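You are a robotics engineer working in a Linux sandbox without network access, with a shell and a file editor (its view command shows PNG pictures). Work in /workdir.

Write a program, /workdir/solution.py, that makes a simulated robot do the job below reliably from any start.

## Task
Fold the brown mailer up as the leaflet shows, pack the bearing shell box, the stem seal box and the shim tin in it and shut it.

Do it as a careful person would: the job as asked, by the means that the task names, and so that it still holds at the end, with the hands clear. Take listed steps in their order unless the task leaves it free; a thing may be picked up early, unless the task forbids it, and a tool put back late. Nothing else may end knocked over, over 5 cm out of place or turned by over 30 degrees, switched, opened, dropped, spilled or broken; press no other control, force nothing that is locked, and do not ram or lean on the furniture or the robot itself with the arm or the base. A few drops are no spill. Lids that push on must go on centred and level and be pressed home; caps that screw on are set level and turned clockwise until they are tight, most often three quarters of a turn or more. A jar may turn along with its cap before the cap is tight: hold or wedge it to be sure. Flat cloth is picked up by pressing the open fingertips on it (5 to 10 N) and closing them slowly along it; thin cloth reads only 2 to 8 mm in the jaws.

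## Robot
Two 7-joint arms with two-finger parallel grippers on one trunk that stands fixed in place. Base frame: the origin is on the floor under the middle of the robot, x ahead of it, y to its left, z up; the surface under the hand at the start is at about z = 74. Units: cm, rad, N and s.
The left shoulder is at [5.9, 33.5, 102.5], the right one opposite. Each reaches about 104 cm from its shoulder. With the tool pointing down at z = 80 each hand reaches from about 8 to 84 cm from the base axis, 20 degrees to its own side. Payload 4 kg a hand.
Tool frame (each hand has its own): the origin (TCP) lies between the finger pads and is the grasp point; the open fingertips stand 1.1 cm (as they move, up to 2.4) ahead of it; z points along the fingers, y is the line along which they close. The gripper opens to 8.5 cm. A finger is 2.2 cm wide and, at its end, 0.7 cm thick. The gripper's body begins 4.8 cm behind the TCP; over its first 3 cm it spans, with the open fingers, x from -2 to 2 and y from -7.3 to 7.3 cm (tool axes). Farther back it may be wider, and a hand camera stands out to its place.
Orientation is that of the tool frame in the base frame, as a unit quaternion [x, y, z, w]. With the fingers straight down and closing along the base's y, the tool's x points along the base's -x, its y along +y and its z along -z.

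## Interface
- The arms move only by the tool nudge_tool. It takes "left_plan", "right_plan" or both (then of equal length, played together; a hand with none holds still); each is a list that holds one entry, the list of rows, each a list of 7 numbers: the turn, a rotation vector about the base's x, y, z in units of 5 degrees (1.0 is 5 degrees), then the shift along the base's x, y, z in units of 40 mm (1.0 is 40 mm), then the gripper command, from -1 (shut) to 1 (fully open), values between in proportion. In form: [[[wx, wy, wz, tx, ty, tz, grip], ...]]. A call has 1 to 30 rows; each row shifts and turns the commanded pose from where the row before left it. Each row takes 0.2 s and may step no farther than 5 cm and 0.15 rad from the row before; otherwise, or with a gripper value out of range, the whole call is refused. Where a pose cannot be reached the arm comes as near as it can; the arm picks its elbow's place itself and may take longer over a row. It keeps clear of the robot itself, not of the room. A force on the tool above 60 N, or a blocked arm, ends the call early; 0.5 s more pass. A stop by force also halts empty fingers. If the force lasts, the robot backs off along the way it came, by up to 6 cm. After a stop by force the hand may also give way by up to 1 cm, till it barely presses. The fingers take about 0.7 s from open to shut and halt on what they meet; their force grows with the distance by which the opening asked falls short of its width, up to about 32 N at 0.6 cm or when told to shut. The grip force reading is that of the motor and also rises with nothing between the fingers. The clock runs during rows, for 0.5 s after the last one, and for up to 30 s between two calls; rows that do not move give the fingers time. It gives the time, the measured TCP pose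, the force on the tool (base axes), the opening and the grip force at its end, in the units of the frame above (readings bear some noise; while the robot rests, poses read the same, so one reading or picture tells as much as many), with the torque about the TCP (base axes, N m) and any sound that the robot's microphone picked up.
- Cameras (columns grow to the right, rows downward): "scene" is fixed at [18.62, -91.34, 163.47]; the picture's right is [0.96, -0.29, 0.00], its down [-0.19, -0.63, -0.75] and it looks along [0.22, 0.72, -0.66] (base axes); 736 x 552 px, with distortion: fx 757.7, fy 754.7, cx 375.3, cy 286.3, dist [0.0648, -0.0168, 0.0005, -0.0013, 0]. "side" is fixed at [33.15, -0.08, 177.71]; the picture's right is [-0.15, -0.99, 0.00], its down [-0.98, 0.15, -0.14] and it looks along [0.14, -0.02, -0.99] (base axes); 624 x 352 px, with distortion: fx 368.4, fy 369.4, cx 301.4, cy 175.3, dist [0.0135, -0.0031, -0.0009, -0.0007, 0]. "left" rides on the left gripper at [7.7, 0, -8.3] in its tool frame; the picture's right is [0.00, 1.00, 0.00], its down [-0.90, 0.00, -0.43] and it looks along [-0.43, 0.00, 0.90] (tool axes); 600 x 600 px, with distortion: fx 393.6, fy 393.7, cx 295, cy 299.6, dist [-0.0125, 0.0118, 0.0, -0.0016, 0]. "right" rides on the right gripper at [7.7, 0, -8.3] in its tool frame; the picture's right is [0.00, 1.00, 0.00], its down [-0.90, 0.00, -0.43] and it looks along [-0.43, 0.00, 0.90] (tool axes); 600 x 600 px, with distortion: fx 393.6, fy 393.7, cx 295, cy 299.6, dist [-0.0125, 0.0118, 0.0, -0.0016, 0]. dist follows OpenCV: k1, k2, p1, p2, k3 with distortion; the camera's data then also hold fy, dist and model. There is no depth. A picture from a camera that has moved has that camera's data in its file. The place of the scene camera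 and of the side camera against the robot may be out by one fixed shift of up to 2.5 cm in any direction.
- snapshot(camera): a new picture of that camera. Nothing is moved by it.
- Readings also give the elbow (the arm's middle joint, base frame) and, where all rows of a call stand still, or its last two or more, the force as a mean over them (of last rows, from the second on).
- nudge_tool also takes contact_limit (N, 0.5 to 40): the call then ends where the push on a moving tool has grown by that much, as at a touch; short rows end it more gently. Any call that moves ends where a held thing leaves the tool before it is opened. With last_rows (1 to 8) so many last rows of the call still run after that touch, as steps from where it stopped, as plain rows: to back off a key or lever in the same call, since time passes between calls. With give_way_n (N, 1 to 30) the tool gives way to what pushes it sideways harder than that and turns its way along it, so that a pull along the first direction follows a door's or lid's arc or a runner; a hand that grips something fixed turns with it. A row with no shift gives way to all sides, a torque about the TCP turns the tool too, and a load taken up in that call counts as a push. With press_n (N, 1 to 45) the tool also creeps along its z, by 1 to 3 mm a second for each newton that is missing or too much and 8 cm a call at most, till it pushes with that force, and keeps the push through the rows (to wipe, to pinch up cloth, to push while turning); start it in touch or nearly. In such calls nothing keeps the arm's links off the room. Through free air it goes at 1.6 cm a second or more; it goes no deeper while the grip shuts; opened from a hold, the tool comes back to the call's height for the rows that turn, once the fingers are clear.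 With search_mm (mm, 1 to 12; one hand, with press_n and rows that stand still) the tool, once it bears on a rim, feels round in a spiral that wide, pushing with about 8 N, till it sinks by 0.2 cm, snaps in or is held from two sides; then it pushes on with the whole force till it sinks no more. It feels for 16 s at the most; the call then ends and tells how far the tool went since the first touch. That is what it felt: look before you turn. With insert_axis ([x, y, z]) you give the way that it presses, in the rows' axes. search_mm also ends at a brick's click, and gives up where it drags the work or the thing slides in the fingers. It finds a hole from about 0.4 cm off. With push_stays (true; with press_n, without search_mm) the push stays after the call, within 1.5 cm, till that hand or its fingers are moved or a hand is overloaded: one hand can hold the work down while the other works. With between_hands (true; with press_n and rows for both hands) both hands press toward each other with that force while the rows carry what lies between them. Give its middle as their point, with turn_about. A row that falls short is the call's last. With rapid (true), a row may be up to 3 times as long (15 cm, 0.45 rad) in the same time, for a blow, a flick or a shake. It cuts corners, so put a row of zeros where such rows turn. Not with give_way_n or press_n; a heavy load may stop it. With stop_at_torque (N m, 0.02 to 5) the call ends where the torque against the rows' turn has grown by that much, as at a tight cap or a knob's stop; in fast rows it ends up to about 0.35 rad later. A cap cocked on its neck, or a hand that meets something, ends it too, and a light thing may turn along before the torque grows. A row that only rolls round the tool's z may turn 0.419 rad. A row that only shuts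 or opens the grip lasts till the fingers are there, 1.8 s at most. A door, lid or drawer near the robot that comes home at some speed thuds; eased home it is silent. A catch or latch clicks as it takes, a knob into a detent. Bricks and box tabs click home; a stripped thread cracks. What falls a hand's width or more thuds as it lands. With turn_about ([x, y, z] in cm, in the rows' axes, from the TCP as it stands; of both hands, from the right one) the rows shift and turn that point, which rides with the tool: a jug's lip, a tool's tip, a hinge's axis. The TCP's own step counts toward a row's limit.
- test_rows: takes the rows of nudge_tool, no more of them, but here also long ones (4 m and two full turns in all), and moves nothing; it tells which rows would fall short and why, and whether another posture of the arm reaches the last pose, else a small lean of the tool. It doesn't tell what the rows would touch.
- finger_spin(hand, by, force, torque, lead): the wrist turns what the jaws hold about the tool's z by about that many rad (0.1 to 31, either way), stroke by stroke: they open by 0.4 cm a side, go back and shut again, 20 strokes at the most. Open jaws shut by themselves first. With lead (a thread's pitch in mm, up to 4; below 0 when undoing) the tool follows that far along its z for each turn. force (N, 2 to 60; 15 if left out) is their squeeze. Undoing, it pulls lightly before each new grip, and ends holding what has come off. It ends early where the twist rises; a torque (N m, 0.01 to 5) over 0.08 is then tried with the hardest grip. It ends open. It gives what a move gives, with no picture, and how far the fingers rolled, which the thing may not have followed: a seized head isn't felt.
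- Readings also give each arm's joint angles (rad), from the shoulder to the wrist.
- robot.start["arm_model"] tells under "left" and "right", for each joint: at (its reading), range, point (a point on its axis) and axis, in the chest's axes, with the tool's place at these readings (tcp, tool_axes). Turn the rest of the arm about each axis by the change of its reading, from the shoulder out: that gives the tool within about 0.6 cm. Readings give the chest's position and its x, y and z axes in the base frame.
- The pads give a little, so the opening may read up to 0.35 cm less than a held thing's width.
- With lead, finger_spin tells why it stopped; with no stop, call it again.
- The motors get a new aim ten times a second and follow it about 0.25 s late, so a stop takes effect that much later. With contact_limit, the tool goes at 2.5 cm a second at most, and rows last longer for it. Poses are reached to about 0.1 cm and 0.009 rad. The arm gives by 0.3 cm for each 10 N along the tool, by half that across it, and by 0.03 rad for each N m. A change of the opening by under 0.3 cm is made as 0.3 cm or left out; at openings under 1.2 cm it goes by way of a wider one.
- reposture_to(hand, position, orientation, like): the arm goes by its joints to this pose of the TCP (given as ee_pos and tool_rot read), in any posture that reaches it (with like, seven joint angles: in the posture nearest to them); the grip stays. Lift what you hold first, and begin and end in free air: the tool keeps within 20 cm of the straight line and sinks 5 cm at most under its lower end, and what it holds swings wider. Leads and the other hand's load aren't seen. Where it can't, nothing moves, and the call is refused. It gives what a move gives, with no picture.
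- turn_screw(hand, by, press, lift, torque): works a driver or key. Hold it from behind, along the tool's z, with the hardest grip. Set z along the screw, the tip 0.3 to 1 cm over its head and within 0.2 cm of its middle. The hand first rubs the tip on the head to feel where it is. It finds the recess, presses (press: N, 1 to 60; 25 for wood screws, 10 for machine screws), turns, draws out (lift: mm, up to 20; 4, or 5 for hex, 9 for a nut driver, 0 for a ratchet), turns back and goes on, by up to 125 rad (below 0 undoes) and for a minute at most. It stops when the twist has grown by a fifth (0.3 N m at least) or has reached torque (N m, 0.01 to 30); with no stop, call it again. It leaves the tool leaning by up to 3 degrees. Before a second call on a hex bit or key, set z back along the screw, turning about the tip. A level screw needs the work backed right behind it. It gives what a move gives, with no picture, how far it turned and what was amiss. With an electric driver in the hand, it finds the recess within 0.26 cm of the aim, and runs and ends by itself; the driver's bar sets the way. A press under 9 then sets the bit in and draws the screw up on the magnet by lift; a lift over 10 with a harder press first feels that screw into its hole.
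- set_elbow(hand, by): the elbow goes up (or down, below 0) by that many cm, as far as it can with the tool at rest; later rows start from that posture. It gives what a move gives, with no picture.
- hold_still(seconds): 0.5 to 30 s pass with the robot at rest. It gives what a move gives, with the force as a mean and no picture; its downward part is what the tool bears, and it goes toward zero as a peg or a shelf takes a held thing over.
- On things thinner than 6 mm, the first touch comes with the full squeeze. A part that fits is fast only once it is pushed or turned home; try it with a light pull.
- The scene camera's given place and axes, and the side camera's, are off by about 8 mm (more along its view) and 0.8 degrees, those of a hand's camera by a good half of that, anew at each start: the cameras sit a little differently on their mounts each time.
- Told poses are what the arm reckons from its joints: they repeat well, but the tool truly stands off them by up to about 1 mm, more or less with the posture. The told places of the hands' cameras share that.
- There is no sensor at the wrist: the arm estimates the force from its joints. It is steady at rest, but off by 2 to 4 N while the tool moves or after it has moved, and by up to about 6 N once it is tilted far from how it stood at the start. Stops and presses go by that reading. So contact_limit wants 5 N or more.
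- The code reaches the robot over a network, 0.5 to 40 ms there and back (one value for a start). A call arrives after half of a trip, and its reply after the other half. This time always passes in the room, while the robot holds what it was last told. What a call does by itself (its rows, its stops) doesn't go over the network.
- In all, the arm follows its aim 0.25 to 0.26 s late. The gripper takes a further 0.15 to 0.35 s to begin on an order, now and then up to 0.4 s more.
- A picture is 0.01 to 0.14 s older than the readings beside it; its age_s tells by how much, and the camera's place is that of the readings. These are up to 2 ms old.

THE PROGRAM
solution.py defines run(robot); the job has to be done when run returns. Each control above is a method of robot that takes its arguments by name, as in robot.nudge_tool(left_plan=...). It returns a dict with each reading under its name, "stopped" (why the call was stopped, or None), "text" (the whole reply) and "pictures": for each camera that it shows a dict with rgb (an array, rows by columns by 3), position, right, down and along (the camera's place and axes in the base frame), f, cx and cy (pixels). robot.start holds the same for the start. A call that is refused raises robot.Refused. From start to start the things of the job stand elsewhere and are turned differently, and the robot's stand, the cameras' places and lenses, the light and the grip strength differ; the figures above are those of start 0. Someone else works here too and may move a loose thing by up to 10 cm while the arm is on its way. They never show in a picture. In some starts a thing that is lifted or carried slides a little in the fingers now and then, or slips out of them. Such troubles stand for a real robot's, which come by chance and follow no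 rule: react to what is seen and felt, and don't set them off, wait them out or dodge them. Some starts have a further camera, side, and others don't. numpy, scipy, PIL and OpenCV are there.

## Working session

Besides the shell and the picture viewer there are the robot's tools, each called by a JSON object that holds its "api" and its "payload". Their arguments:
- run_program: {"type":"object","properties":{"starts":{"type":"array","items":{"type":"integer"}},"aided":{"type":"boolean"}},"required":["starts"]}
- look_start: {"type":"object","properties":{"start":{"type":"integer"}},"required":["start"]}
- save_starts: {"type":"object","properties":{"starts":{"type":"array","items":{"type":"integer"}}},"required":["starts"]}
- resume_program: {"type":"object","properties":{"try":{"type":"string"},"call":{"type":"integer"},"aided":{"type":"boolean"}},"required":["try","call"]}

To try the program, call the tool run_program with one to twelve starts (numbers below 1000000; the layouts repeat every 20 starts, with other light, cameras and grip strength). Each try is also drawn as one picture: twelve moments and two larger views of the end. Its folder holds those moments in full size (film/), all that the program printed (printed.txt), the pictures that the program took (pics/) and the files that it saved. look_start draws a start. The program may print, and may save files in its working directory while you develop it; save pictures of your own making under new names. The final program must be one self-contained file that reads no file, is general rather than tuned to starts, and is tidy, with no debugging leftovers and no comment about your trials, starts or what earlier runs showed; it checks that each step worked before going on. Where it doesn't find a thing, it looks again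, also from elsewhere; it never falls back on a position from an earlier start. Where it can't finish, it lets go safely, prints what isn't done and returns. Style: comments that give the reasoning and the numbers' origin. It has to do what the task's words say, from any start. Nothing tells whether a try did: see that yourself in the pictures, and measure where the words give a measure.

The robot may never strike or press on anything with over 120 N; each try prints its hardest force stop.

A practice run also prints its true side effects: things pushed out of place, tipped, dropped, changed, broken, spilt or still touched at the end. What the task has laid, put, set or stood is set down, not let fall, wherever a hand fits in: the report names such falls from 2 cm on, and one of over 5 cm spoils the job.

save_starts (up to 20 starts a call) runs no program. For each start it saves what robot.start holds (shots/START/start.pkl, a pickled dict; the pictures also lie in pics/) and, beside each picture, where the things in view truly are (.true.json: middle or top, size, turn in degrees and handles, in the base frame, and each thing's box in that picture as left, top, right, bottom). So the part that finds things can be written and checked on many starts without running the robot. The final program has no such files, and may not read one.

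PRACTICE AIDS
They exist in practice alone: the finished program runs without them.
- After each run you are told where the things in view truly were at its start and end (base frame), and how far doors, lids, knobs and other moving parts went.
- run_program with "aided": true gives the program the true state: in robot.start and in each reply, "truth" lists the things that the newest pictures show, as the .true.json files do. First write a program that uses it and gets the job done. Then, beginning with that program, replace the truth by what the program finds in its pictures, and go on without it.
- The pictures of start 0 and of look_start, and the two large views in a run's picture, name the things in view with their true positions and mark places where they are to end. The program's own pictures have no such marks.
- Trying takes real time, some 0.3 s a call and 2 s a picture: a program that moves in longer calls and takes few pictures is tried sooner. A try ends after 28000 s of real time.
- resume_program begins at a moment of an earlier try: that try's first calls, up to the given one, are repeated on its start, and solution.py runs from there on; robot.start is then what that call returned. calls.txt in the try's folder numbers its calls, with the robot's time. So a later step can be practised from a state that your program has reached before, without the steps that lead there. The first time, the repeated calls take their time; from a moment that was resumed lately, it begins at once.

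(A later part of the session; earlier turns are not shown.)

{"api": "run_program", "payload": {"starts": [61,70,163,166,167,169,172,173,175,178], "aided": true}}

```text
start 61: the program ran to its end; ended at 748 s after 361 calls; force stops 0; side effects: none; picture: runs/088_start61/film.png
truly, at the start (base frame, cm): brown mailer middle [55.2, -7.3, 74.1], turned -87.0 degrees; bearing shell box middle [67.4, -33.8, 74.8], turned -107.0 degrees; brown mailer inside top [55.6, -7.3, 74.3], turned -87.0 degrees; stem seal box middle [85.7, 18.1, 74.8], turned -107.0 degrees; shim tin middle [55.0, -38.8, 74.8], turned -100.0 degrees; brown mailer left inner wall middle [54.1, 14.0, 74.1], turned to 0.0 degrees (shut 90.0, open 0.0); brown mailer right inner wall middle [56.3, -28.6, 74.1], turned to 0.0 degrees (shut 90.0, open 0.0); brown mailer left wall top middle [54.3, 10.3, 74.1], turned to 0.0 degrees (shut 90.0, open 0.0); brown mailer left outer wall middle [54.5, 6.5, 74.1], turned to 0.0 degrees (shut 90.0, open 0.0); brown mailer right wall top middle [56.1, -24.9, 74.1], turned to 0.0 degrees (shut 90.0, open 0.0); brown mailer left front ear middle [45.1, 4.9, 74.1], turned to -0.0 degrees (shut 90.0, open 0.0); brown mailer left back ear middle [64.0, 5.9, 74.1], turned to 0.0 degrees (shut 90.0, open 0.0); brown mailer right outer wall middle [55.9, -21.1, 74.1], turned to 0.0 degrees (shut 90.0, open 0.0); brown mailer right front ear middle [46.4, -20.5, 74.1], turned to -0.0 degrees (shut 90.0, open 0.0); brown mailer right back ear middle [65.3, -19.6, 74.1], turned to 0.0 degrees (shut 90.0, open 0.0); brown mailer left lid wing middle [73.6, 5.4, 74.1], turned to 0.0 degrees (shut 90.0, open 0.0)
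truly, at the end (base frame, cm): brown mailer middle [53.3, -8.0, 74.1], turned -89.0 degrees; bearing shell box middle [52.8, -8.1, 75.1], turned 2.0 degrees; brown mailer inside top [53.7, -8.0, 74.3], turned -89.0 degrees; stem seal box middle [55.0, -2.5, 75.1], turned -179.0 degrees; shim tin middle [55.9, -13.1, 75.1], turned -78.0 degrees; brown mailer left wall top middle [53.2, 2.0, 81.1], turned to 88.2 degrees (shut 90.0, open 0.0); brown mailer right wall top middle [53.4, -18.0, 81.0], turned to 92.5 degrees (shut 90.0, open 0.0); brown mailer left front ear middle [49.8, 2.0, 77.5], turned to 89.5 degrees (shut 90.0, open 0.0); brown mailer right front ear middle [50.0, -18.0, 77.5], turned to 89.5 degrees (shut 90.0, open 0.0); brown mailer left lid wing middle [53.2, 1.2, 78.4], turned to 90.0 degrees (shut 90.0, open 0.0); brown mailer right lid wing middle [53.4, -17.2, 78.4], turned to 89.6 degrees (shut 90.0, open 0.0); brown mailer left outer wall middle [53.2, 2.4, 77.6], turned to 89.6 degrees (shut 90.0, open 0.0); brown mailer right outer wall middle [53.4, -18.3, 77.6], turned to 89.6 degrees (shut 90.0, open 0.0); brown mailer left inner wall middle [53.2, 1.6, 77.7], turned to 91.2 degrees (shut 90.0, open 0.0); brown mailer right inner wall middle [53.4, -17.6, 77.6], turned to 86.9 degrees (shut 90.0, open 0.0); brown mailer left back ear middle [56.6, 2.0, 77.4], turned to 89.6 degrees (shut 90.0, open 0.0)
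truly, parts that move: brown mailer left inner wall turns from 90 (shut) to 0 (open) degrees: 0 at the start, 0 to 109.4 on the way, 91.2 at the end; brown mailer right inner wall turns from 90 (shut) to 0 (open) degrees: 0 at the start, 0 to 109.7 on the way, 86.9 at the end; brown mailer left wall top turns from 90 (shut) to 0 (open) degrees: 0 at the start, 0 to 95.5 on the way, 88.2 at the end; brown mailer left outer wall turns from 90 (shut) to 0 (open) degrees: 0 at the start, -1 to 90.4 on the way, 89.6 at the end; brown mailer right wall top turns from 90 (shut) to 0 (open) degrees: 0 at the start, 0 to 99.9 on the way, 92.5 at the end; brown mailer left front ear turns from 90 (shut) to 0 (open) degrees: -0 at the start, -10.5 to 148.6 on the way, 89.5 at the end; brown mailer left back ear turns from 90 (shut) to 0 (open) degrees: 0 at the start, -34.6 to 146.5 on the way, 89.6 at the end; brown mailer right outer wall turns from 90 (shut) to 0 (open) degrees: 0 at the start, 0 to 90.4 on the way, 89.6 at the end
END t=748 [53.3 -8.   0.1] 1 t0 B=91 F=89 lbe=90 lfe=90 li=91 lo=90 lt=88 lw=90 rfe=90 ri=87 ro=90 rt=92 rw=90 | L [1 0 0] R [0 2 0]

start 70: the program ran to its end; ended at 768 s after 370 calls; force stops 0; side effects: none; picture: runs/088_start70/film.png
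truly, at the start (base frame, cm): brown mailer middle [37.9, -15.1, 74.1], turned -75.0 degrees; bearing shell box middle [43.6, -42.1, 74.8], turned 7.0 degrees; brown mailer inside top [38.2, -15.0, 74.3], turned -75.0 degrees; stem seal box middle [53.8, 16.7, 74.8], turned -77.0 degrees; shim tin middle [33.0, -41.0, 74.8], turned 71.0 degrees; brown mailer right inner wall middle [43.4, -35.7, 74.1], turned to 0.0 degrees (shut 90.0, open 0.0); brown mailer left lid wing middle [53.2, 1.3, 74.1], turned to 0.0 degrees (shut 90.0, open 0.0); brown mailer lid middle [56.2, -10.1, 74.1], turned to -0.0 degrees (shut 90.0, open 0.0); brown mailer right wall top middle [42.4, -32.1, 74.1], turned to 0.0 degrees (shut 90.0, open 0.0); brown mailer left back ear middle [43.7, -0.3, 74.1], turned to 0.0 degrees (shut 90.0, open 0.0); brown mailer tuck flap middle [65.0, -7.8, 74.1], turned to -0.0 degrees (shut 90.0, open 0.0); brown mailer back wall middle [47.1, -12.6, 74.1], turned to 0.0 degrees (shut 90.0, open 0.0); brown mailer right outer wall middle [41.4, -28.4, 74.1], turned to 0.0 degrees (shut 90.0, open 0.0); brown mailer right back ear middle [50.3, -24.9, 74.1], turned to 0.0 degrees (shut 90.0, open 0.0); brown mailer right lid wing middle [59.4, -21.5, 74.1], turned to 0.0 degrees (shut 90.0, open 0.0); brown mailer left outer wall middle [34.3, -1.8, 74.1], turned to 0.0 degrees (shut 90.0, open 0.0)
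truly, at the end (base frame, cm): brown mailer middle [44.4, -7.7, 74.1], turned -89.0 degrees; bearing shell box middle [44.0, -7.8, 75.1], turned -179.0 degrees; brown mailer inside top [44.8, -7.7, 74.3], turned -89.0 degrees; stem seal box middle [46.3, -2.1, 75.1], turned -179.0 degrees; shim tin middle [46.7, -13.4, 75.1], turned 170.0 degrees; brown mailer right wall top middle [44.5, -17.7, 81.1], turned to 89.9 degrees (shut 90.0, open 0.0); brown mailer left wall top middle [44.2, 2.3, 81.1], turned to 88.9 degrees (shut 90.0, open 0.0); brown mailer right front ear middle [41.1, -17.8, 77.5], turned to 89.5 degrees (shut 90.0, open 0.0); brown mailer left front ear middle [40.8, 2.2, 77.5], turned to 89.5 degrees (shut 90.0, open 0.0); brown mailer right lid wing middle [44.5, -16.9, 78.4], turned to 90.3 degrees (shut 90.0, open 0.0); brown mailer left lid wing middle [44.2, 1.5, 78.4], turned to 90.8 degrees (shut 90.0, open 0.0); brown mailer right outer wall middle [44.5, -18.1, 77.6], turned to 89.6 degrees (shut 90.0, open 0.0); brown mailer left outer wall middle [44.2, 2.6, 77.6], turned to 89.6 degrees (shut 90.0, open 0.0); brown mailer right inner wall middle [44.5, -17.3, 77.7], turned to 89.5 degrees (shut 90.0, open 0.0); brown mailer left inner wall middle [44.2, 1.9, 77.7], turned to 90.5 degrees (shut 90.0, open 0.0); brown mailer right back ear middle [47.8, -17.7, 77.4], turned to 89.6 degrees (shut 90.0, open 0.0)
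truly, parts that move: brown mailer right inner wall turns from 90 (shut) to 0 (open) degrees: 0 at the start, 0 to 108.7 on the way, 89.5 at the end; brown mailer left lid wing turns from 90 (shut) to 0 (open) degrees: 0 at the start, -9.3 to 156 on the way, 90.8 at the end; brown mailer lid turns from 90 (shut) to 0 (open) degrees: -0 at the start, -0.8 to 89.3 on the way, 89.3 at the end; brown mailer right wall top turns from 90 (shut) to 0 (open) degrees: 0 at the start, 0 to 99.9 on the way, 89.9 at the end; brown mailer left back ear turns from 90 (shut) to 0 (open) degrees: 0 at the start, -16.2 to 144.7 on the way, 89.6 at the end; brown mailer tuck flap turns from 90 (shut) to 0 (open) degrees: -0 at the start, -0.5 to 113.2 on the way, 90.4 at the end; brown mailer back wall turns from 90 (shut) to 0 (open) degrees: 0 at the start, -0.1 to 150 on the way, 91.1 at the end; brown mailer right outer wall turns from 90 (shut) to 0 (open) degrees: 0 at the start, 0 to 90.4 on the way, 89.6 at the end
END t=768 [44.4 -7.7  0.1] 1 t0 B=91 F=89 lfe=90 li=90 lo=90 lt=89 lw=91 rbe=90 rfe=90 ri=90 ro=90 rt=90 rw=90 | L [3 1 0] R [ 1 -1  0]

start 163: the program ran to its end; ended at 727 s after 364 calls; force stops 0; side effects: none; picture: runs/088_start163/film.png
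truly, at the start (base frame, cm): brown mailer middle [37.4, 1.9, 74.1], turned -110.0 degrees; bearing shell box middle [55.0, -23.7, 74.8], turned 11.0 degrees; brown mailer inside top [37.8, 1.7, 74.3], turned -110.0 degrees; stem seal box middle [64.7, 39.5, 74.8], turned -2.0 degrees; shim tin middle [42.4, -31.3, 74.8], turned -121.0 degrees; brown mailer left outer wall middle [42.1, 14.8, 74.1], turned to 0.0 degrees (shut 90.0, open 0.0); brown mailer left wall top middle [43.4, 18.4, 74.1], turned to 0.0 degrees (shut 90.0, open 0.0); brown mailer left back ear middle [50.7, 10.6, 74.1], turned to 0.0 degrees (shut 90.0, open 0.0); brown mailer left inner wall middle [44.7, 21.9, 74.1], turned to 0.0 degrees (shut 90.0, open 0.0); brown mailer left front ear middle [32.9, 17.1, 74.1], turned to -0.0 degrees (shut 90.0, open 0.0); brown mailer back wall middle [46.5, -1.4, 74.1], turned to -0.0 degrees (shut 90.0, open 0.0); brown mailer right lid wing middle [51.3, -15.7, 74.1], turned to 0.0 degrees (shut 90.0, open 0.0); brown mailer left lid wing middle [59.4, 6.4, 74.1], turned to 0.0 degrees (shut 90.0, open 0.0); brown mailer front wall middle [28.4, 5.2, 74.1], turned to 0.0 degrees (shut 90.0, open 0.0); brown mailer right back ear middle [41.9, -13.4, 74.1], turned to 0.0 degrees (shut 90.0, open 0.0); brown mailer lid middle [55.3, -4.7, 74.1], turned to -0.0 degrees (shut 90.0, open 0.0)
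truly, at the end (base frame, cm): brown mailer middle [45.3, 1.2, 74.1], turned -92.0 degrees; bearing shell box middle [45.1, 1.3, 75.1], turned -1.0 degrees; brown mailer inside top [45.7, 1.1, 74.3], turned -92.0 degrees; stem seal box middle [47.4, 6.7, 75.1], turned 178.0 degrees; shim tin middle [48.1, -4.5, 75.1], turned -103.0 degrees; brown mailer right wall top middle [45.0, -8.9, 81.1], turned to 89.2 degrees (shut 90.0, open 0.0); brown mailer left wall top middle [45.6, 11.2, 81.1], turned to 89.7 degrees (shut 90.0, open 0.0); brown mailer right front ear middle [41.6, -8.8, 77.5], turned to 89.5 degrees (shut 90.0, open 0.0); brown mailer left front ear middle [42.1, 11.3, 77.5], turned to 89.5 degrees (shut 90.0, open 0.0); brown mailer right lid wing middle [45.0, -8.0, 78.5], turned to 91.2 degrees (shut 90.0, open 0.0); brown mailer left lid wing middle [45.5, 10.3, 78.5], turned to 91.5 degrees (shut 90.0, open 0.0); brown mailer right outer wall middle [45.0, -9.2, 77.6], turned to 89.6 degrees (shut 90.0, open 0.0); brown mailer left outer wall middle [45.6, 11.5, 77.6], turned to 89.6 degrees (shut 90.0, open 0.0); brown mailer right inner wall middle [45.0, -8.5, 77.7], turned to 90.2 degrees (shut 90.0, open 0.0); brown mailer left inner wall middle [45.6, 10.8, 77.7], turned to 89.7 degrees (shut 90.0, open 0.0); brown mailer right back ear middle [48.4, -8.9, 77.4], turned to 89.6 degrees (shut 90.0, open 0.0)
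truly, parts that move: brown mailer left outer wall turns from 90 (shut) to 0 (open) degrees: 0 at the start, 0 to 90.4 on the way, 89.6 at the end; brown mailer left wall top turns from 90 (shut) to 0 (open) degrees: 0 at the start, 0 to 93.8 on the way, 89.7 at the end; brown mailer left back ear turns from 90 (shut) to 0 (open) degrees: 0 at the start, -34.5 to 144.8 on the way, 89.5 at the end; brown mailer left inner wall turns from 90 (shut) to 0 (open) degrees: 0 at the start, 0 to 108.2 on the way, 89.7 at the end; brown mailer left front ear turns from 90 (shut) to 0 (open) degrees: -0 at the start, -13.4 to 154.8 on the way, 89.5 at the end; brown mailer back wall turns from 90 (shut) to 0 (open) degrees: -0 at the start, -0.1 to 150.1 on the way, 91.1 at the end; brown mailer right lid wing turns from 90 (shut) to 0 (open) degrees: 0 at the start, 0 to 156.6 on the way, 91.2 at the end; brown mailer left lid wing turns from 90 (shut) to 0 (open) degrees: 0 at the start, -10.7 to 157.7 on the way, 91.5 at the end
END t=727 [45.3  1.2  0.1] -2 t0 B=91 F=89 lfe=90 li=90 lo=90 lt=90 lw=92 rbe=90 rfe=90 ri=90 ro=90 rt=89 rw=91 | L [-1  0 -2] R [-1  1 -1]

start 166: the program ran to its end; ended at 722 s after 355 calls; force stops 0; side effects: none; picture: runs/088_start166/film.png
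truly, at the start (base frame, cm): brown mailer middle [55.9, 2.5, 74.1], turned -82.0 degrees; bearing shell box middle [64.4, -29.8, 74.8], turned -10.0 degrees; brown mailer inside top [56.3, 2.6, 74.3], turned -82.0 degrees; stem seal box middle [64.0, 29.7, 74.8], turned -70.0 degrees; shim tin middle [53.5, -29.2, 74.8], turned -25.0 degrees; brown mailer left front ear middle [44.7, 13.8, 74.1], turned to -0.0 degrees (shut 90.0, open 0.0); brown mailer left outer wall middle [53.9, 16.2, 74.1], turned to 0.0 degrees (shut 90.0, open 0.0); brown mailer left wall top middle [53.4, 19.9, 74.1], turned to 0.0 degrees (shut 90.0, open 0.0); brown mailer front wall middle [46.4, 1.1, 74.1], turned to 0.0 degrees (shut 90.0, open 0.0); brown mailer right inner wall middle [58.9, -18.6, 74.1], turned to 0.0 degrees (shut 90.0, open 0.0); brown mailer left inner wall middle [52.8, 23.6, 74.1], turned to 0.0 degrees (shut 90.0, open 0.0); brown mailer right front ear middle [48.3, -11.5, 74.1], turned to -0.0 degrees (shut 90.0, open 0.0); brown mailer right wall top middle [58.4, -14.9, 74.1], turned to 0.0 degrees (shut 90.0, open 0.0); brown mailer right outer wall middle [57.9, -11.2, 74.1], turned to 0.0 degrees (shut 90.0, open 0.0); brown mailer left back ear middle [63.4, 16.5, 74.1], turned to 0.0 degrees (shut 90.0, open 0.0); brown mailer back wall middle [65.4, 3.9, 74.1], turned to -0.0 degrees (shut 90.0, open 0.0)
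truly, at the end (base frame, cm): brown mailer middle [49.1, 1.8, 74.1], turned -91.0 degrees; bearing shell box middle [48.8, 1.8, 75.1], turned 0.0 degrees; brown mailer inside top [49.5, 1.8, 74.3], turned -91.0 degrees; stem seal box middle [51.2, 7.2, 75.1], turned 179.0 degrees; shim tin middle [51.9, -3.9, 75.1], turned -12.0 degrees; brown mailer right wall top middle [49.0, -8.2, 81.1], turned to 89.7 degrees (shut 90.0, open 0.0); brown mailer left wall top middle [49.2, 11.8, 81.1], turned to 89.0 degrees (shut 90.0, open 0.0); brown mailer right front ear middle [45.6, -8.2, 77.5], turned to 89.5 degrees (shut 90.0, open 0.0); brown mailer left front ear middle [45.8, 11.8, 77.5], turned to 89.5 degrees (shut 90.0, open 0.0); brown mailer right lid wing middle [49.1, -7.3, 78.4], turned to 92.4 degrees (shut 90.0, open 0.0); brown mailer left lid wing middle [49.2, 11.0, 78.4], turned to 90.8 degrees (shut 90.0, open 0.0); brown mailer right outer wall middle [49.0, -8.6, 77.6], turned to 89.6 degrees (shut 90.0, open 0.0); brown mailer left outer wall middle [49.2, 12.1, 77.6], turned to 89.6 degrees (shut 90.0, open 0.0); brown mailer right inner wall middle [49.0, -7.8, 77.7], turned to 89.7 degrees (shut 90.0, open 0.0); brown mailer left inner wall middle [49.2, 11.4, 77.7], turned to 90.4 degrees (shut 90.0, open 0.0); brown mailer right back ear middle [52.4, -8.3, 77.4], turned to 89.6 degrees (shut 90.0, open 0.0)
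truly, parts that move: brown mailer left front ear turns from 90 (shut) to 0 (open) degrees: -0 at the start, -10.9 to 155.1 on the way, 89.5 at the end; brown mailer left outer wall turns from 90 (shut) to 0 (open) degrees: 0 at the start, 0 to 90.4 on the way, 89.6 at the end; brown mailer left wall top turns from 90 (shut) to 0 (open) degrees: 0 at the start, 0 to 94 on the way, 89 at the end; brown mailer front wall turns from 90 (shut) to 0 (open) degrees: 0 at the start, 0 to 140.2 on the way, 89.3 at the end; brown mailer right inner wall turns from 90 (shut) to 0 (open) degrees: 0 at the start, 0 to 107 on the way, 89.7 at the end; brown mailer left inner wall turns from 90 (shut) to 0 (open) degrees: 0 at the start, 0 to 105.1 on the way, 90.4 at the end; brown mailer right front ear turns from 90 (shut) to 0 (open) degrees: -0 at the start, -10.9 to 147.7 on the way, 89.5 at the end; brown mailer right wall top turns from 90 (shut) to 0 (open) degrees: 0 at the start, 0 to 98.5 on the way, 89.7 at the end
END t=722 [49.1  1.8  0.1] -1 t0 B=91 F=89 lfe=90 li=90 lo=90 lt=89 lw=91 rbe=90 rfe=90 ri=90 ro=90 rt=90 rw=92 | L [ 0 -2  0] R [ 2 -2 -1]

start 167: the program ran to its end; ended at 757 s after 390 calls; force stops 0; side effects: none; picture: runs/088_start167/film.png
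truly, at the start (base frame, cm): brown mailer middle [46.7, 0.1, 74.1], turned -76.0 degrees; bearing shell box middle [42.5, -25.7, 74.8], turned -50.0 degrees; brown mailer inside top [47.1, 0.2, 74.3], turned -76.0 degrees; stem seal box middle [49.0, 31.6, 74.8], turned 85.0 degrees; shim tin middle [61.2, -24.1, 74.8], turned -19.0 degrees; brown mailer right inner wall middle [51.8, -20.6, 74.1], turned to 0.0 degrees (shut 90.0, open 0.0); brown mailer right wall top middle [50.9, -17.0, 74.1], turned to 0.0 degrees (shut 90.0, open 0.0); brown mailer right outer wall middle [50.0, -13.3, 74.1], turned to 0.0 degrees (shut 90.0, open 0.0); brown mailer right front ear middle [40.5, -14.6, 74.1], turned to -0.0 degrees (shut 90.0, open 0.0); brown mailer left outer wall middle [43.3, 13.5, 74.1], turned to 0.0 degrees (shut 90.0, open 0.0); brown mailer left wall top middle [42.4, 17.2, 74.1], turned to 0.0 degrees (shut 90.0, open 0.0); brown mailer left back ear middle [52.8, 14.8, 74.1], turned to 0.0 degrees (shut 90.0, open 0.0); brown mailer left inner wall middle [41.5, 20.8, 74.1], turned to 0.0 degrees (shut 90.0, open 0.0); brown mailer left front ear middle [34.4, 10.2, 74.1], turned to -0.0 degrees (shut 90.0, open 0.0); brown mailer right back ear middle [58.9, -10.0, 74.1], turned to 0.0 degrees (shut 90.0, open 0.0); brown mailer back wall middle [56.0, 2.4, 74.1], turned to -0.0 degrees (shut 90.0, open 0.0)
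truly, at the end (base frame, cm): brown mailer middle [45.0, 0.2, 74.1], turned -91.0 degrees; bearing shell box middle [44.6, 0.4, 75.1], turned -1.0 degrees; brown mailer inside top [45.4, 0.2, 74.3], turned -91.0 degrees; shim tin middle [47.6, -5.4, 75.1], turned -11.0 degrees; brown mailer right wall top middle [44.8, -9.9, 81.1], turned to 88.8 degrees (shut 90.0, open 0.0); brown mailer left wall top middle [45.1, 10.2, 81.1], turned to 87.1 degrees (shut 90.0, open 0.0); brown mailer left front ear middle [41.7, 10.2, 77.5], turned to 89.5 degrees (shut 90.0, open 0.0); brown mailer right front ear middle [41.4, -9.8, 77.5], turned to 89.5 degrees (shut 90.0, open 0.0); brown mailer left lid wing middle [45.1, 9.3, 78.4], turned to 90.6 degrees (shut 90.0, open 0.0); brown mailer right lid wing middle [44.9, -9.0, 78.4], turned to 92.0 degrees (shut 90.0, open 0.0); brown mailer right outer wall middle [44.8, -10.2, 77.6], turned to 89.6 degrees (shut 90.0, open 0.0); brown mailer left outer wall middle [45.1, 10.5, 77.6], turned to 89.6 degrees (shut 90.0, open 0.0); brown mailer left inner wall middle [45.1, 9.8, 77.7], turned to 92.3 degrees (shut 90.0, open 0.0); brown mailer right inner wall middle [44.9, -9.5, 77.7], turned to 90.6 degrees (shut 90.0, open 0.0); brown mailer right back ear middle [48.2, -9.9, 77.4], turned to 89.6 degrees (shut 90.0, open 0.0); brown mailer left back ear middle [48.4, 10.1, 77.4], turned to 89.6 degrees (shut 90.0, open 0.0)
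truly, parts that move: brown mailer right inner wall turns from 90 (shut) to 0 (open) degrees: 0 at the start, 0 to 104.5 on the way, 90.6 at the end; brown mailer right wall top turns from 90 (shut) to 0 (open) degrees: 0 at the start, 0 to 98.3 on the way, 88.8 at the end; brown mailer right outer wall turns from 90 (shut) to 0 (open) degrees: 0 at the start, 0 to 90.4 on the way, 89.6 at the end; brown mailer right front ear turns from 90 (shut) to 0 (open) degrees: -0 at the start, -10 to 154.1 on the way, 89.5 at the end; brown mailer left outer wall turns from 90 (shut) to 0 (open) degrees: 0 at the start, 0 to 90.4 on the way, 89.6 at the end; brown mailer left wall top turns from 90 (shut) to 0 (open) degrees: 0 at the start, 0 to 90.1 on the way, 87.1 at the end; brown mailer left back ear turns from 90 (shut) to 0 (open) degrees: 0 at the start, -35.5 to 149.7 on the way, 89.6 at the end; brown mailer left inner wall turns from 90 (shut) to 0 (open) degrees: 0 at the start, 0 to 109.4 on the way, 92.3 at the end
END t=757 [45.   0.2  0.1] -1 t0 B=91 F=89 lfe=90 li=92 lo=90 lt=87 lw=91 rbe=90 rfe=90 ri=91 ro=90 rt=89 rw=92 | L [ 0  0 -1] R [ 0 -1  2]

start 169: the program ran to its end; ended at 700 s after 344 calls; force stops 0; side effects: none; picture: runs/088_start169/film.png
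truly, at the start (base frame, cm): brown mailer middle [46.7, 0.3, 74.1], turned -75.0 degrees; bearing shell box middle [58.8, -29.0, 74.8], turned 77.0 degrees; brown mailer inside top [47.1, 0.4, 74.3], turned -75.0 degrees; stem seal box middle [71.8, 31.5, 74.8], turned 83.0 degrees; shim tin middle [65.6, -18.5, 74.8], turned 151.0 degrees; brown mailer left back ear middle [52.5, 15.1, 74.1], turned to 0.0 degrees (shut 90.0, open 0.0); brown mailer left outer wall middle [43.1, 13.6, 74.1], turned to 0.0 degrees (shut 90.0, open 0.0); brown mailer left lid wing middle [62.1, 16.7, 74.1], turned to 0.0 degrees (shut 90.0, open 0.0); brown mailer left wall top middle [42.1, 17.3, 74.1], turned to 0.0 degrees (shut 90.0, open 0.0); brown mailer left inner wall middle [41.2, 20.9, 74.1], turned to 0.0 degrees (shut 90.0, open 0.0); brown mailer back wall middle [56.0, 2.9, 74.1], turned to -0.0 degrees (shut 90.0, open 0.0); brown mailer lid middle [65.1, 5.3, 74.1], turned to -0.0 degrees (shut 90.0, open 0.0); brown mailer right front ear middle [41.0, -14.5, 74.1], turned to -0.0 degrees (shut 90.0, open 0.0); brown mailer right outer wall middle [50.4, -13.0, 74.1], turned to 0.0 degrees (shut 90.0, open 0.0); brown mailer right wall top middle [51.4, -16.6, 74.1], turned to 0.0 degrees (shut 90.0, open 0.0); brown mailer left front ear middle [34.3, 10.2, 74.1], turned to -0.0 degrees (shut 90.0, open 0.0)
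truly, at the end (base frame, cm): brown mailer middle [45.9, 0.2, 74.1], turned -90.0 degrees; bearing shell box middle [46.1, 0.4, 75.1], turned 180.0 degrees; brown mailer inside top [46.3, 0.2, 74.3], turned -90.0 degrees; stem seal box middle [47.9, 5.7, 75.1], turned 0.0 degrees; shim tin middle [48.7, -5.3, 75.1], turned 169.0 degrees; brown mailer right wall top middle [45.9, -9.8, 81.1], turned to 88.8 degrees (shut 90.0, open 0.0); brown mailer left wall top middle [45.9, 10.2, 81.0], turned to 90.4 degrees (shut 90.0, open 0.0); brown mailer left front ear middle [42.5, 10.2, 77.5], turned to 89.5 degrees (shut 90.0, open 0.0); brown mailer right front ear middle [42.4, -9.8, 77.5], turned to 89.5 degrees (shut 90.0, open 0.0); brown mailer left lid wing middle [45.9, 9.4, 78.4], turned to 90.8 degrees (shut 90.0, open 0.0); brown mailer right lid wing middle [45.9, -8.9, 78.4], turned to 91.6 degrees (shut 90.0, open 0.0); brown mailer left outer wall middle [45.9, 10.6, 77.6], turned to 89.6 degrees (shut 90.0, open 0.0); brown mailer right outer wall middle [45.9, -10.2, 77.6], turned to 89.6 degrees (shut 90.0, open 0.0); brown mailer right inner wall middle [45.9, -9.4, 77.7], turned to 90.6 degrees (shut 90.0, open 0.0); brown mailer left inner wall middle [45.9, 9.8, 77.6], turned to 89.0 degrees (shut 90.0, open 0.0); brown mailer right back ear middle [49.2, -9.8, 77.4], turned to 89.6 degrees (shut 90.0, open 0.0)
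truly, parts that move: brown mailer left back ear turns from 90 (shut) to 0 (open) degrees: 0 at the start, -35.8 to 147 on the way, 89.5 at the end; brown mailer left outer wall turns from 90 (shut) to 0 (open) degrees: 0 at the start, 0 to 90.4 on the way, 89.6 at the end; brown mailer left lid wing turns from 90 (shut) to 0 (open) degrees: 0 at the start, -8.8 to 156.3 on the way, 90.8 at the end; brown mailer left wall top turns from 90 (shut) to 0 (open) degrees: 0 at the start, 0 to 98.7 on the way, 90.4 at the end; brown mailer left inner wall turns from 90 (shut) to 0 (open) degrees: 0 at the start, 0 to 109.7 on the way, 89 at the end; brown mailer back wall turns from 90 (shut) to 0 (open) degrees: -0 at the start, -0 to 150.9 on the way, 91 at the end; brown mailer lid turns from 90 (shut) to 0 (open) degrees: -0 at the start, -1.6 to 89.7 on the way, 89.7 at the end; brown mailer right front ear turns from 90 (shut) to 0 (open) degrees: -0 at the start, -14.7 to 148.1 on the way, 89.5 at the end
END t=700 [45.9  0.2  0.1] 0 t0 B=91 F=89 lfe=90 li=89 lo=90 lt=90 lw=91 rbe=90 rfe=90 ri=91 ro=90 rt=89 rw=92 | L [ 0 -1  0] R [ 0 -2  0]

start 172: the program ran to its end; ended at 709 s after 332 calls; force stops 0; side effects: none; picture: runs/088_start172/film.png
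truly, at the start (base frame, cm): brown mailer middle [44.9, -22.4, 74.1], turned -97.0 degrees; bearing shell box middle [54.2, -45.9, 74.8], turned -30.0 degrees; brown mailer inside top [45.3, -22.4, 74.3], turned -97.0 degrees; stem seal box middle [58.2, 20.9, 74.8], turned 17.0 degrees; shim tin middle [63.5, -44.1, 74.8], turned 5.0 degrees; brown mailer left inner wall middle [47.6, -1.2, 74.1], turned to 0.0 degrees (shut 90.0, open 0.0); brown mailer left front ear middle [37.2, -8.5, 74.1], turned to -0.0 degrees (shut 90.0, open 0.0); brown mailer left wall top middle [47.2, -4.9, 74.1], turned to 0.0 degrees (shut 90.0, open 0.0); brown mailer left outer wall middle [46.7, -8.7, 74.1], turned to 0.0 degrees (shut 90.0, open 0.0); brown mailer right inner wall middle [42.3, -43.5, 74.1], turned to 0.0 degrees (shut 90.0, open 0.0); brown mailer left back ear middle [56.0, -10.9, 74.1], turned to 0.0 degrees (shut 90.0, open 0.0); brown mailer right wall top middle [42.7, -39.8, 74.1], turned to 0.0 degrees (shut 90.0, open 0.0); brown mailer front wall middle [35.4, -21.1, 74.1], turned to 0.0 degrees (shut 90.0, open 0.0); brown mailer right outer wall middle [43.2, -36.0, 74.1], turned to 0.0 degrees (shut 90.0, open 0.0); brown mailer right back ear middle [52.7, -36.2, 74.1], turned to 0.0 degrees (shut 90.0, open 0.0); brown mailer right lid wing middle [62.4, -36.5, 74.1], turned to 0.0 degrees (shut 90.0, open 0.0)
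truly, at the end (base frame, cm): brown mailer middle [44.1, -7.8, 74.1], turned -90.0 degrees; bearing shell box middle [43.9, -7.8, 75.1], turned -1.0 degrees; brown mailer inside top [44.5, -7.8, 74.3], turned -90.0 degrees; stem seal box middle [46.3, -2.3, 75.1], turned -1.0 degrees; shim tin middle [47.0, -13.4, 75.1], turned 33.0 degrees; brown mailer left wall top middle [44.2, 2.2, 81.1], turned to 89.4 degrees (shut 90.0, open 0.0); brown mailer right wall top middle [44.0, -17.8, 81.0], turned to 91.1 degrees (shut 90.0, open 0.0); brown mailer left front ear middle [40.7, 2.2, 77.5], turned to 89.5 degrees (shut 90.0, open 0.0); brown mailer right front ear middle [40.6, -17.8, 77.5], turned to 89.5 degrees (shut 90.0, open 0.0); brown mailer left lid wing middle [44.2, 1.3, 78.4], turned to 92.6 degrees (shut 90.0, open 0.0); brown mailer right lid wing middle [44.1, -16.9, 78.4], turned to 91.4 degrees (shut 90.0, open 0.0); brown mailer left outer wall middle [44.2, 2.6, 77.6], turned to 89.6 degrees (shut 90.0, open 0.0); brown mailer right outer wall middle [44.0, -18.1, 77.6], turned to 89.6 degrees (shut 90.0, open 0.0); brown mailer left inner wall middle [44.2, 1.9, 77.7], turned to 90.0 degrees (shut 90.0, open 0.0); brown mailer right inner wall middle [44.0, -17.4, 77.6], turned to 88.3 degrees (shut 90.0, open 0.0); brown mailer right back ear middle [47.4, -17.8, 77.4], turned to 89.6 degrees (shut 90.0, open 0.0)
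truly, parts that move: brown mailer left inner wall turns from 90 (shut) to 0 (open) degrees: 0 at the start, 0 to 108.6 on the way, 90 at the end; brown mailer left front ear turns from 90 (shut) to 0 (open) degrees: -0 at the start, -12.6 to 154.5 on the way, 89.5 at the end; brown mailer left wall top turns from 90 (shut) to 0 (open) degrees: 0 at the start, 0 to 96 on the way, 89.4 at the end; brown mailer left outer wall turns from 90 (shut) to 0 (open) degrees: 0 at the start, 0 to 90.4 on the way, 89.6 at the end; brown mailer right inner wall turns from 90 (shut) to 0 (open) degrees: 0 at the start, 0 to 108.3 on the way, 88.3 at the end; brown mailer left back ear turns from 90 (shut) to 0 (open) degrees: 0 at the start, -16.7 to 145.3 on the way, 89.6 at the end; brown mailer right wall top turns from 90 (shut) to 0 (open) degrees: 0 at the start, 0 to 99.6 on the way, 91.1 at the end; brown mailer front wall turns from 90 (shut) to 0 (open) degrees: 0 at the start, 0 to 141.1 on the way, 89.3 at the end
END t=709 [44.1 -7.8  0.1] 0 t0 B=91 F=89 lfe=90 li=90 lo=90 lt=89 lw=93 rbe=90 rfe=90 ri=88 ro=90 rt=91 rw=91 | L [ 1  0 -2] R [ 0  4 -4]

start 173: the program ran to its end; ended at 703 s after 344 calls; force stops 0; side effects: none; picture: runs/088_start173/film.png
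truly, at the start (base frame, cm): brown mailer middle [56.3, 6.7, 74.1], turned -99.0 degrees; bearing shell box middle [66.8, -29.2, 74.8], turned 166.0 degrees; brown mailer inside top [56.7, 6.7, 74.3], turned -99.0 degrees; stem seal box middle [72.5, 31.4, 74.8], turned -86.0 degrees; shim tin middle [56.4, -34.4, 74.8], turned -159.0 degrees; brown mailer left front ear middle [48.9, 20.8, 74.1], turned to -0.0 degrees (shut 90.0, open 0.0); brown mailer left outer wall middle [58.4, 20.4, 74.1], turned to 0.0 degrees (shut 90.0, open 0.0); brown mailer left wall top middle [59.0, 24.1, 74.1], turned to 0.0 degrees (shut 90.0, open 0.0); brown mailer left inner wall middle [59.5, 27.8, 74.1], turned to 0.0 degrees (shut 90.0, open 0.0); brown mailer front wall middle [46.8, 8.2, 74.1], turned to 0.0 degrees (shut 90.0, open 0.0); brown mailer left back ear middle [67.6, 17.9, 74.1], turned to 0.0 degrees (shut 90.0, open 0.0); brown mailer back wall middle [65.8, 5.3, 74.1], turned to -0.0 degrees (shut 90.0, open 0.0); brown mailer right front ear middle [45.0, -4.4, 74.1], turned to -0.0 degrees (shut 90.0, open 0.0); brown mailer right inner wall middle [53.1, -14.3, 74.1], turned to 0.0 degrees (shut 90.0, open 0.0); brown mailer left lid wing middle [76.9, 15.5, 74.1], turned to 0.0 degrees (shut 90.0, open 0.0); brown mailer right outer wall middle [54.2, -6.9, 74.1], turned to 0.0 degrees (shut 90.0, open 0.0)
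truly, at the end (base frame, cm): brown mailer middle [48.6, 1.9, 74.1], turned -91.0 degrees; bearing shell box middle [48.3, 2.0, 75.1], turned 179.0 degrees; brown mailer inside top [49.0, 1.9, 74.3], turned -91.0 degrees; stem seal box middle [50.6, 7.1, 75.1], turned 179.0 degrees; shim tin middle [51.3, -3.7, 75.1], turned -147.0 degrees; brown mailer right wall top middle [48.5, -8.1, 81.1], turned to 89.1 degrees (shut 90.0, open 0.0); brown mailer left wall top middle [48.7, 11.9, 81.0], turned to 92.8 degrees (shut 90.0, open 0.0); brown mailer right front ear middle [45.1, -8.1, 77.5], turned to 89.5 degrees (shut 90.0, open 0.0); brown mailer left front ear middle [45.3, 11.9, 77.5], turned to 89.5 degrees (shut 90.0, open 0.0); brown mailer right lid wing middle [48.5, -7.2, 78.4], turned to 92.3 degrees (shut 90.0, open 0.0); brown mailer left lid wing middle [48.7, 11.1, 78.4], turned to 90.2 degrees (shut 90.0, open 0.0); brown mailer right outer wall middle [48.5, -8.5, 77.6], turned to 89.6 degrees (shut 90.0, open 0.0); brown mailer left outer wall middle [48.7, 12.2, 77.6], turned to 89.6 degrees (shut 90.0, open 0.0); brown mailer right inner wall middle [48.5, -7.7, 77.7], turned to 90.3 degrees (shut 90.0, open 0.0); brown mailer left inner wall middle [48.7, 11.5, 77.6], turned to 86.6 degrees (shut 90.0, open 0.0); brown mailer right back ear middle [51.8, -8.2, 77.4], turned to 89.6 degrees (shut 90.0, open 0.0)
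truly, parts that move: brown mailer left front ear turns from 90 (shut) to 0 (open) degrees: -0 at the start, -8 to 160.1 on the way, 89.5 at the end; brown mailer left outer wall turns from 90 (shut) to 0 (open) degrees: 0 at the start, 0 to 90.5 on the way, 89.6 at the end; brown mailer left wall top turns from 90 (shut) to 0 (open) degrees: 0 at the start, 0 to 93.5 on the way, 92.8 at the end; brown mailer left inner wall turns from 90 (shut) to 0 (open) degrees: 0 at the start, 0 to 104.8 on the way, 86.6 at the end; brown mailer front wall turns from 90 (shut) to 0 (open) degrees: 0 at the start, 0 to 138.8 on the way, 89.2 at the end; brown mailer left back ear turns from 90 (shut) to 0 (open) degrees: 0 at the start, -15.1 to 141.2 on the way, 89.5 at the end; brown mailer back wall turns from 90 (shut) to 0 (open) degrees: -0 at the start, -0.1 to 149.5 on the way, 91.1 at the end; brown mailer right front ear turns from 90 (shut) to 0 (open) degrees: -0 at the start, -8 to 144.7 on the way, 89.5 at the end
END t=703 [48.6  1.9  0.1] -1 t0 B=91 F=89 lfe=90 li=87 lo=90 lt=93 lw=90 rbe=90 rfe=90 ri=90 ro=90 rt=89 rw=92 | L [ 0 -2 -1] R [0 3 1]

start 175: the program ran to its end; ended at 718 s after 343 calls; force stops 0; side effects: none; picture: runs/088_start175/film.png
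truly, at the start (base frame, cm): brown mailer middle [54.3, -0.3, 74.1], turned -117.0 degrees; bearing shell box middle [70.2, -27.5, 74.8], turned -124.0 degrees; brown mailer inside top [54.6, -0.4, 74.3], turned -117.0 degrees; stem seal box middle [72.4, 27.7, 74.8], turned -139.0 degrees; shim tin middle [69.1, -37.9, 74.8], turned 11.0 degrees; brown mailer left front ear middle [51.5, 15.4, 74.1], turned to -0.0 degrees (shut 90.0, open 0.0); brown mailer left outer wall middle [60.4, 12.1, 74.1], turned to 0.0 degrees (shut 90.0, open 0.0); brown mailer left wall top middle [62.1, 15.5, 74.1], turned to 0.0 degrees (shut 90.0, open 0.0); brown mailer left inner wall middle [63.8, 18.8, 74.1], turned to 0.0 degrees (shut 90.0, open 0.0); brown mailer front wall middle [45.7, 4.0, 74.1], turned to 0.0 degrees (shut 90.0, open 0.0); brown mailer left back ear middle [68.4, 6.9, 74.1], turned to 0.0 degrees (shut 90.0, open 0.0); brown mailer right inner wall middle [44.7, -19.3, 74.1], turned to 0.0 degrees (shut 90.0, open 0.0); brown mailer back wall middle [62.9, -4.5, 74.1], turned to -0.0 degrees (shut 90.0, open 0.0); brown mailer right wall top middle [46.4, -16.0, 74.1], turned to 0.0 degrees (shut 90.0, open 0.0); brown mailer right front ear middle [40.1, -7.4, 74.1], turned to -0.0 degrees (shut 90.0, open 0.0); brown mailer right outer wall middle [48.1, -12.6, 74.1], turned to 0.0 degrees (shut 90.0, open 0.0)
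truly, at the end (base frame, cm): brown mailer middle [49.6, -0.3, 74.1], turned -92.0 degrees; bearing shell box middle [49.2, -0.2, 75.1], turned -2.0 degrees; brown mailer inside top [50.0, -0.3, 74.3], turned -92.0 degrees; stem seal box middle [52.0, 5.0, 75.1], turned 177.0 degrees; shim tin middle [52.1, -6.0, 75.1], turned 31.0 degrees; brown mailer right wall top middle [49.2, -10.3, 81.1], turned to 90.1 degrees (shut 90.0, open 0.0); brown mailer left wall top middle [49.9, 9.7, 81.1], turned to 88.5 degrees (shut 90.0, open 0.0); brown mailer left front ear middle [46.5, 9.8, 77.5], turned to 89.5 degrees (shut 90.0, open 0.0); brown mailer right front ear middle [45.8, -10.2, 77.5], turned to 89.5 degrees (shut 90.0, open 0.0); brown mailer left lid wing middle [49.9, 8.8, 78.4], turned to 92.4 degrees (shut 90.0, open 0.0); brown mailer right lid wing middle [49.2, -9.4, 78.4], turned to 92.9 degrees (shut 90.0, open 0.0); brown mailer right outer wall middle [49.2, -10.6, 77.6], turned to 89.6 degrees (shut 90.0, open 0.0); brown mailer left outer wall middle [49.9, 10.1, 77.6], turned to 89.6 degrees (shut 90.0, open 0.0); brown mailer right inner wall middle [49.2, -9.9, 77.7], turned to 89.3 degrees (shut 90.0, open 0.0); brown mailer left inner wall middle [49.9, 9.3, 77.7], turned to 90.9 degrees (shut 90.0, open 0.0); brown mailer right back ear middle [52.5, -10.4, 77.4], turned to 89.6 degrees (shut 90.0, open 0.0)
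truly, parts that move: brown mailer left front ear turns from 90 (shut) to 0 (open) degrees: -0 at the start, -13.4 to 147.5 on the way, 89.5 at the end; brown mailer left outer wall turns from 90 (shut) to 0 (open) degrees: 0 at the start, 0 to 90.4 on the way, 89.6 at the end; brown mailer left wall top turns from 90 (shut) to 0 (open) degrees: 0 at the start, 0 to 94.1 on the way, 88.5 at the end; brown mailer left inner wall turns from 90 (shut) to 0 (open) degrees: 0 at the start, 0 to 108.8 on the way, 90.9 at the end; brown mailer front wall turns from 90 (shut) to 0 (open) degrees: 0 at the start, 0 to 141.5 on the way, 89.3 at the end; brown mailer left back ear turns from 90 (shut) to 0 (open) degrees: 0 at the start, -18.8 to 147.4 on the way, 89.6 at the end; brown mailer right inner wall turns from 90 (shut) to 0 (open) degrees: 0 at the start, 0 to 109.3 on the way, 89.3 at the end; brown mailer back wall turns from 90 (shut) to 0 (open) degrees: -0 at the start, -0.1 to 150.8 on the way, 91 at the end
END t=718 [49.6 -0.3  0.1] -2 t0 B=91 F=89 lfe=90 li=91 lo=90 lt=88 lw=92 rbe=90 rfe=90 ri=89 ro=90 rt=90 rw=93 | L [4 0 0] R [0 1 0]

start 178: the program ran to its end; ended at 760 s after 366 calls; force stops 0; side effects: none; picture: runs/088_start178/film.png
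truly, at the start (base frame, cm): brown mailer middle [41.6, -7.9, 74.1], turned -65.0 degrees; bearing shell box middle [46.1, -35.5, 74.8], turned 16.0 degrees; brown mailer inside top [41.9, -7.7, 74.3], turned -65.0 degrees; stem seal box middle [35.6, 26.4, 74.8], turned -37.0 degrees; shim tin middle [60.5, -27.4, 74.8], turned 150.0 degrees; brown mailer right inner wall middle [50.7, -27.1, 74.1], turned to 0.0 degrees (shut 90.0, open 0.0); brown mailer right wall top middle [49.1, -23.8, 74.1], turned to 0.0 degrees (shut 90.0, open 0.0); brown mailer right outer wall middle [47.5, -20.4, 74.1], turned to 0.0 degrees (shut 90.0, open 0.0); brown mailer right front ear middle [38.5, -23.5, 74.1], turned to -0.0 degrees (shut 90.0, open 0.0); brown mailer left outer wall middle [35.6, 4.6, 74.1], turned to 0.0 degrees (shut 90.0, open 0.0); brown mailer right back ear middle [55.6, -15.3, 74.1], turned to 0.0 degrees (shut 90.0, open 0.0); brown mailer left wall top middle [34.0, 8.0, 74.1], turned to 0.0 degrees (shut 90.0, open 0.0); brown mailer left back ear middle [44.6, 7.7, 74.1], turned to 0.0 degrees (shut 90.0, open 0.0); brown mailer left inner wall middle [32.4, 11.3, 74.1], turned to 0.0 degrees (shut 90.0, open 0.0); brown mailer left front ear middle [27.5, -0.5, 74.1], turned to -0.0 degrees (shut 90.0, open 0.0); brown mailer back wall middle [50.3, -3.8, 74.1], turned to -0.0 degrees (shut 90.0, open 0.0)
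truly, at the end (base frame, cm): brown mailer middle [44.8, -8.2, 74.1], turned -91.0 degrees; bearing shell box middle [44.5, -8.4, 75.1], turned 179.0 degrees; brown mailer inside top [45.2, -8.2, 74.3], turned -91.0 degrees; stem seal box middle [47.1, -3.1, 75.1], turned 178.0 degrees; shim tin middle [47.5, -14.0, 75.1], turned 167.0 degrees; brown mailer right wall top middle [44.6, -18.2, 81.0], turned to 91.2 degrees (shut 90.0, open 0.0); brown mailer left wall top middle [45.0, 1.8, 81.1], turned to 90.2 degrees (shut 90.0, open 0.0); brown mailer right front ear middle [41.2, -18.2, 77.5], turned to 89.5 degrees (shut 90.0, open 0.0); brown mailer left front ear middle [41.6, 1.9, 77.5], turned to 89.5 degrees (shut 90.0, open 0.0); brown mailer right lid wing middle [44.6, -17.3, 78.4], turned to 92.3 degrees (shut 90.0, open 0.0); brown mailer left lid wing middle [45.0, 0.9, 78.4], turned to 91.8 degrees (shut 90.0, open 0.0); brown mailer right outer wall middle [44.6, -18.6, 77.6], turned to 89.6 degrees (shut 90.0, open 0.0); brown mailer left outer wall middle [45.0, 2.1, 77.6], turned to 89.6 degrees (shut 90.0, open 0.0); brown mailer right inner wall middle [44.6, -17.9, 77.6], turned to 88.2 degrees (shut 90.0, open 0.0); brown mailer left inner wall middle [45.0, 1.4, 77.7], turned to 89.2 degrees (shut 90.0, open 0.0); brown mailer right back ear middle [47.9, -18.3, 77.4], turned to 89.6 degrees (shut 90.0, open 0.0)
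truly, parts that move: brown mailer right inner wall turns from 90 (shut) to 0 (open) degrees: 0 at the start, 0 to 101.4 on the way, 88.2 at the end; brown mailer right wall top turns from 90 (shut) to 0 (open) degrees: 0 at the start, 0 to 99.9 on the way, 91.2 at the end; brown mailer right outer wall turns from 90 (shut) to 0 (open) degrees: 0 at the start, 0 to 90.4 on the way, 89.6 at the end; brown mailer right front ear turns from 90 (shut) to 0 (open) degrees: -0 at the start, -10.3 to 155.7 on the way, 89.5 at the end; brown mailer left outer wall turns from 90 (shut) to 0 (open) degrees: 0 at the start, 0 to 90.4 on the way, 89.6 at the end; brown mailer right back ear turns from 90 (shut) to 0 (open) degrees: 0 at the start, -33.5 to 144.7 on the way, 89.6 at the end; brown mailer left wall top turns from 90 (shut) to 0 (open) degrees: 0 at the start, 0 to 95.5 on the way, 90.2 at the end; brown mailer left back ear turns from 90 (shut) to 0 (open) degrees: 0 at the start, -15.6 to 147.6 on the way, 89.6 at the end
END t=760 [44.8 -8.2  0.1] -1 t0 B=91 F=89 lfe=90 li=89 lo=90 lt=90 lw=92 rbe=90 rfe=90 ri=88 ro=90 rt=91 rw=92 | L [0 1 0] R [ 1 -1  1]
```

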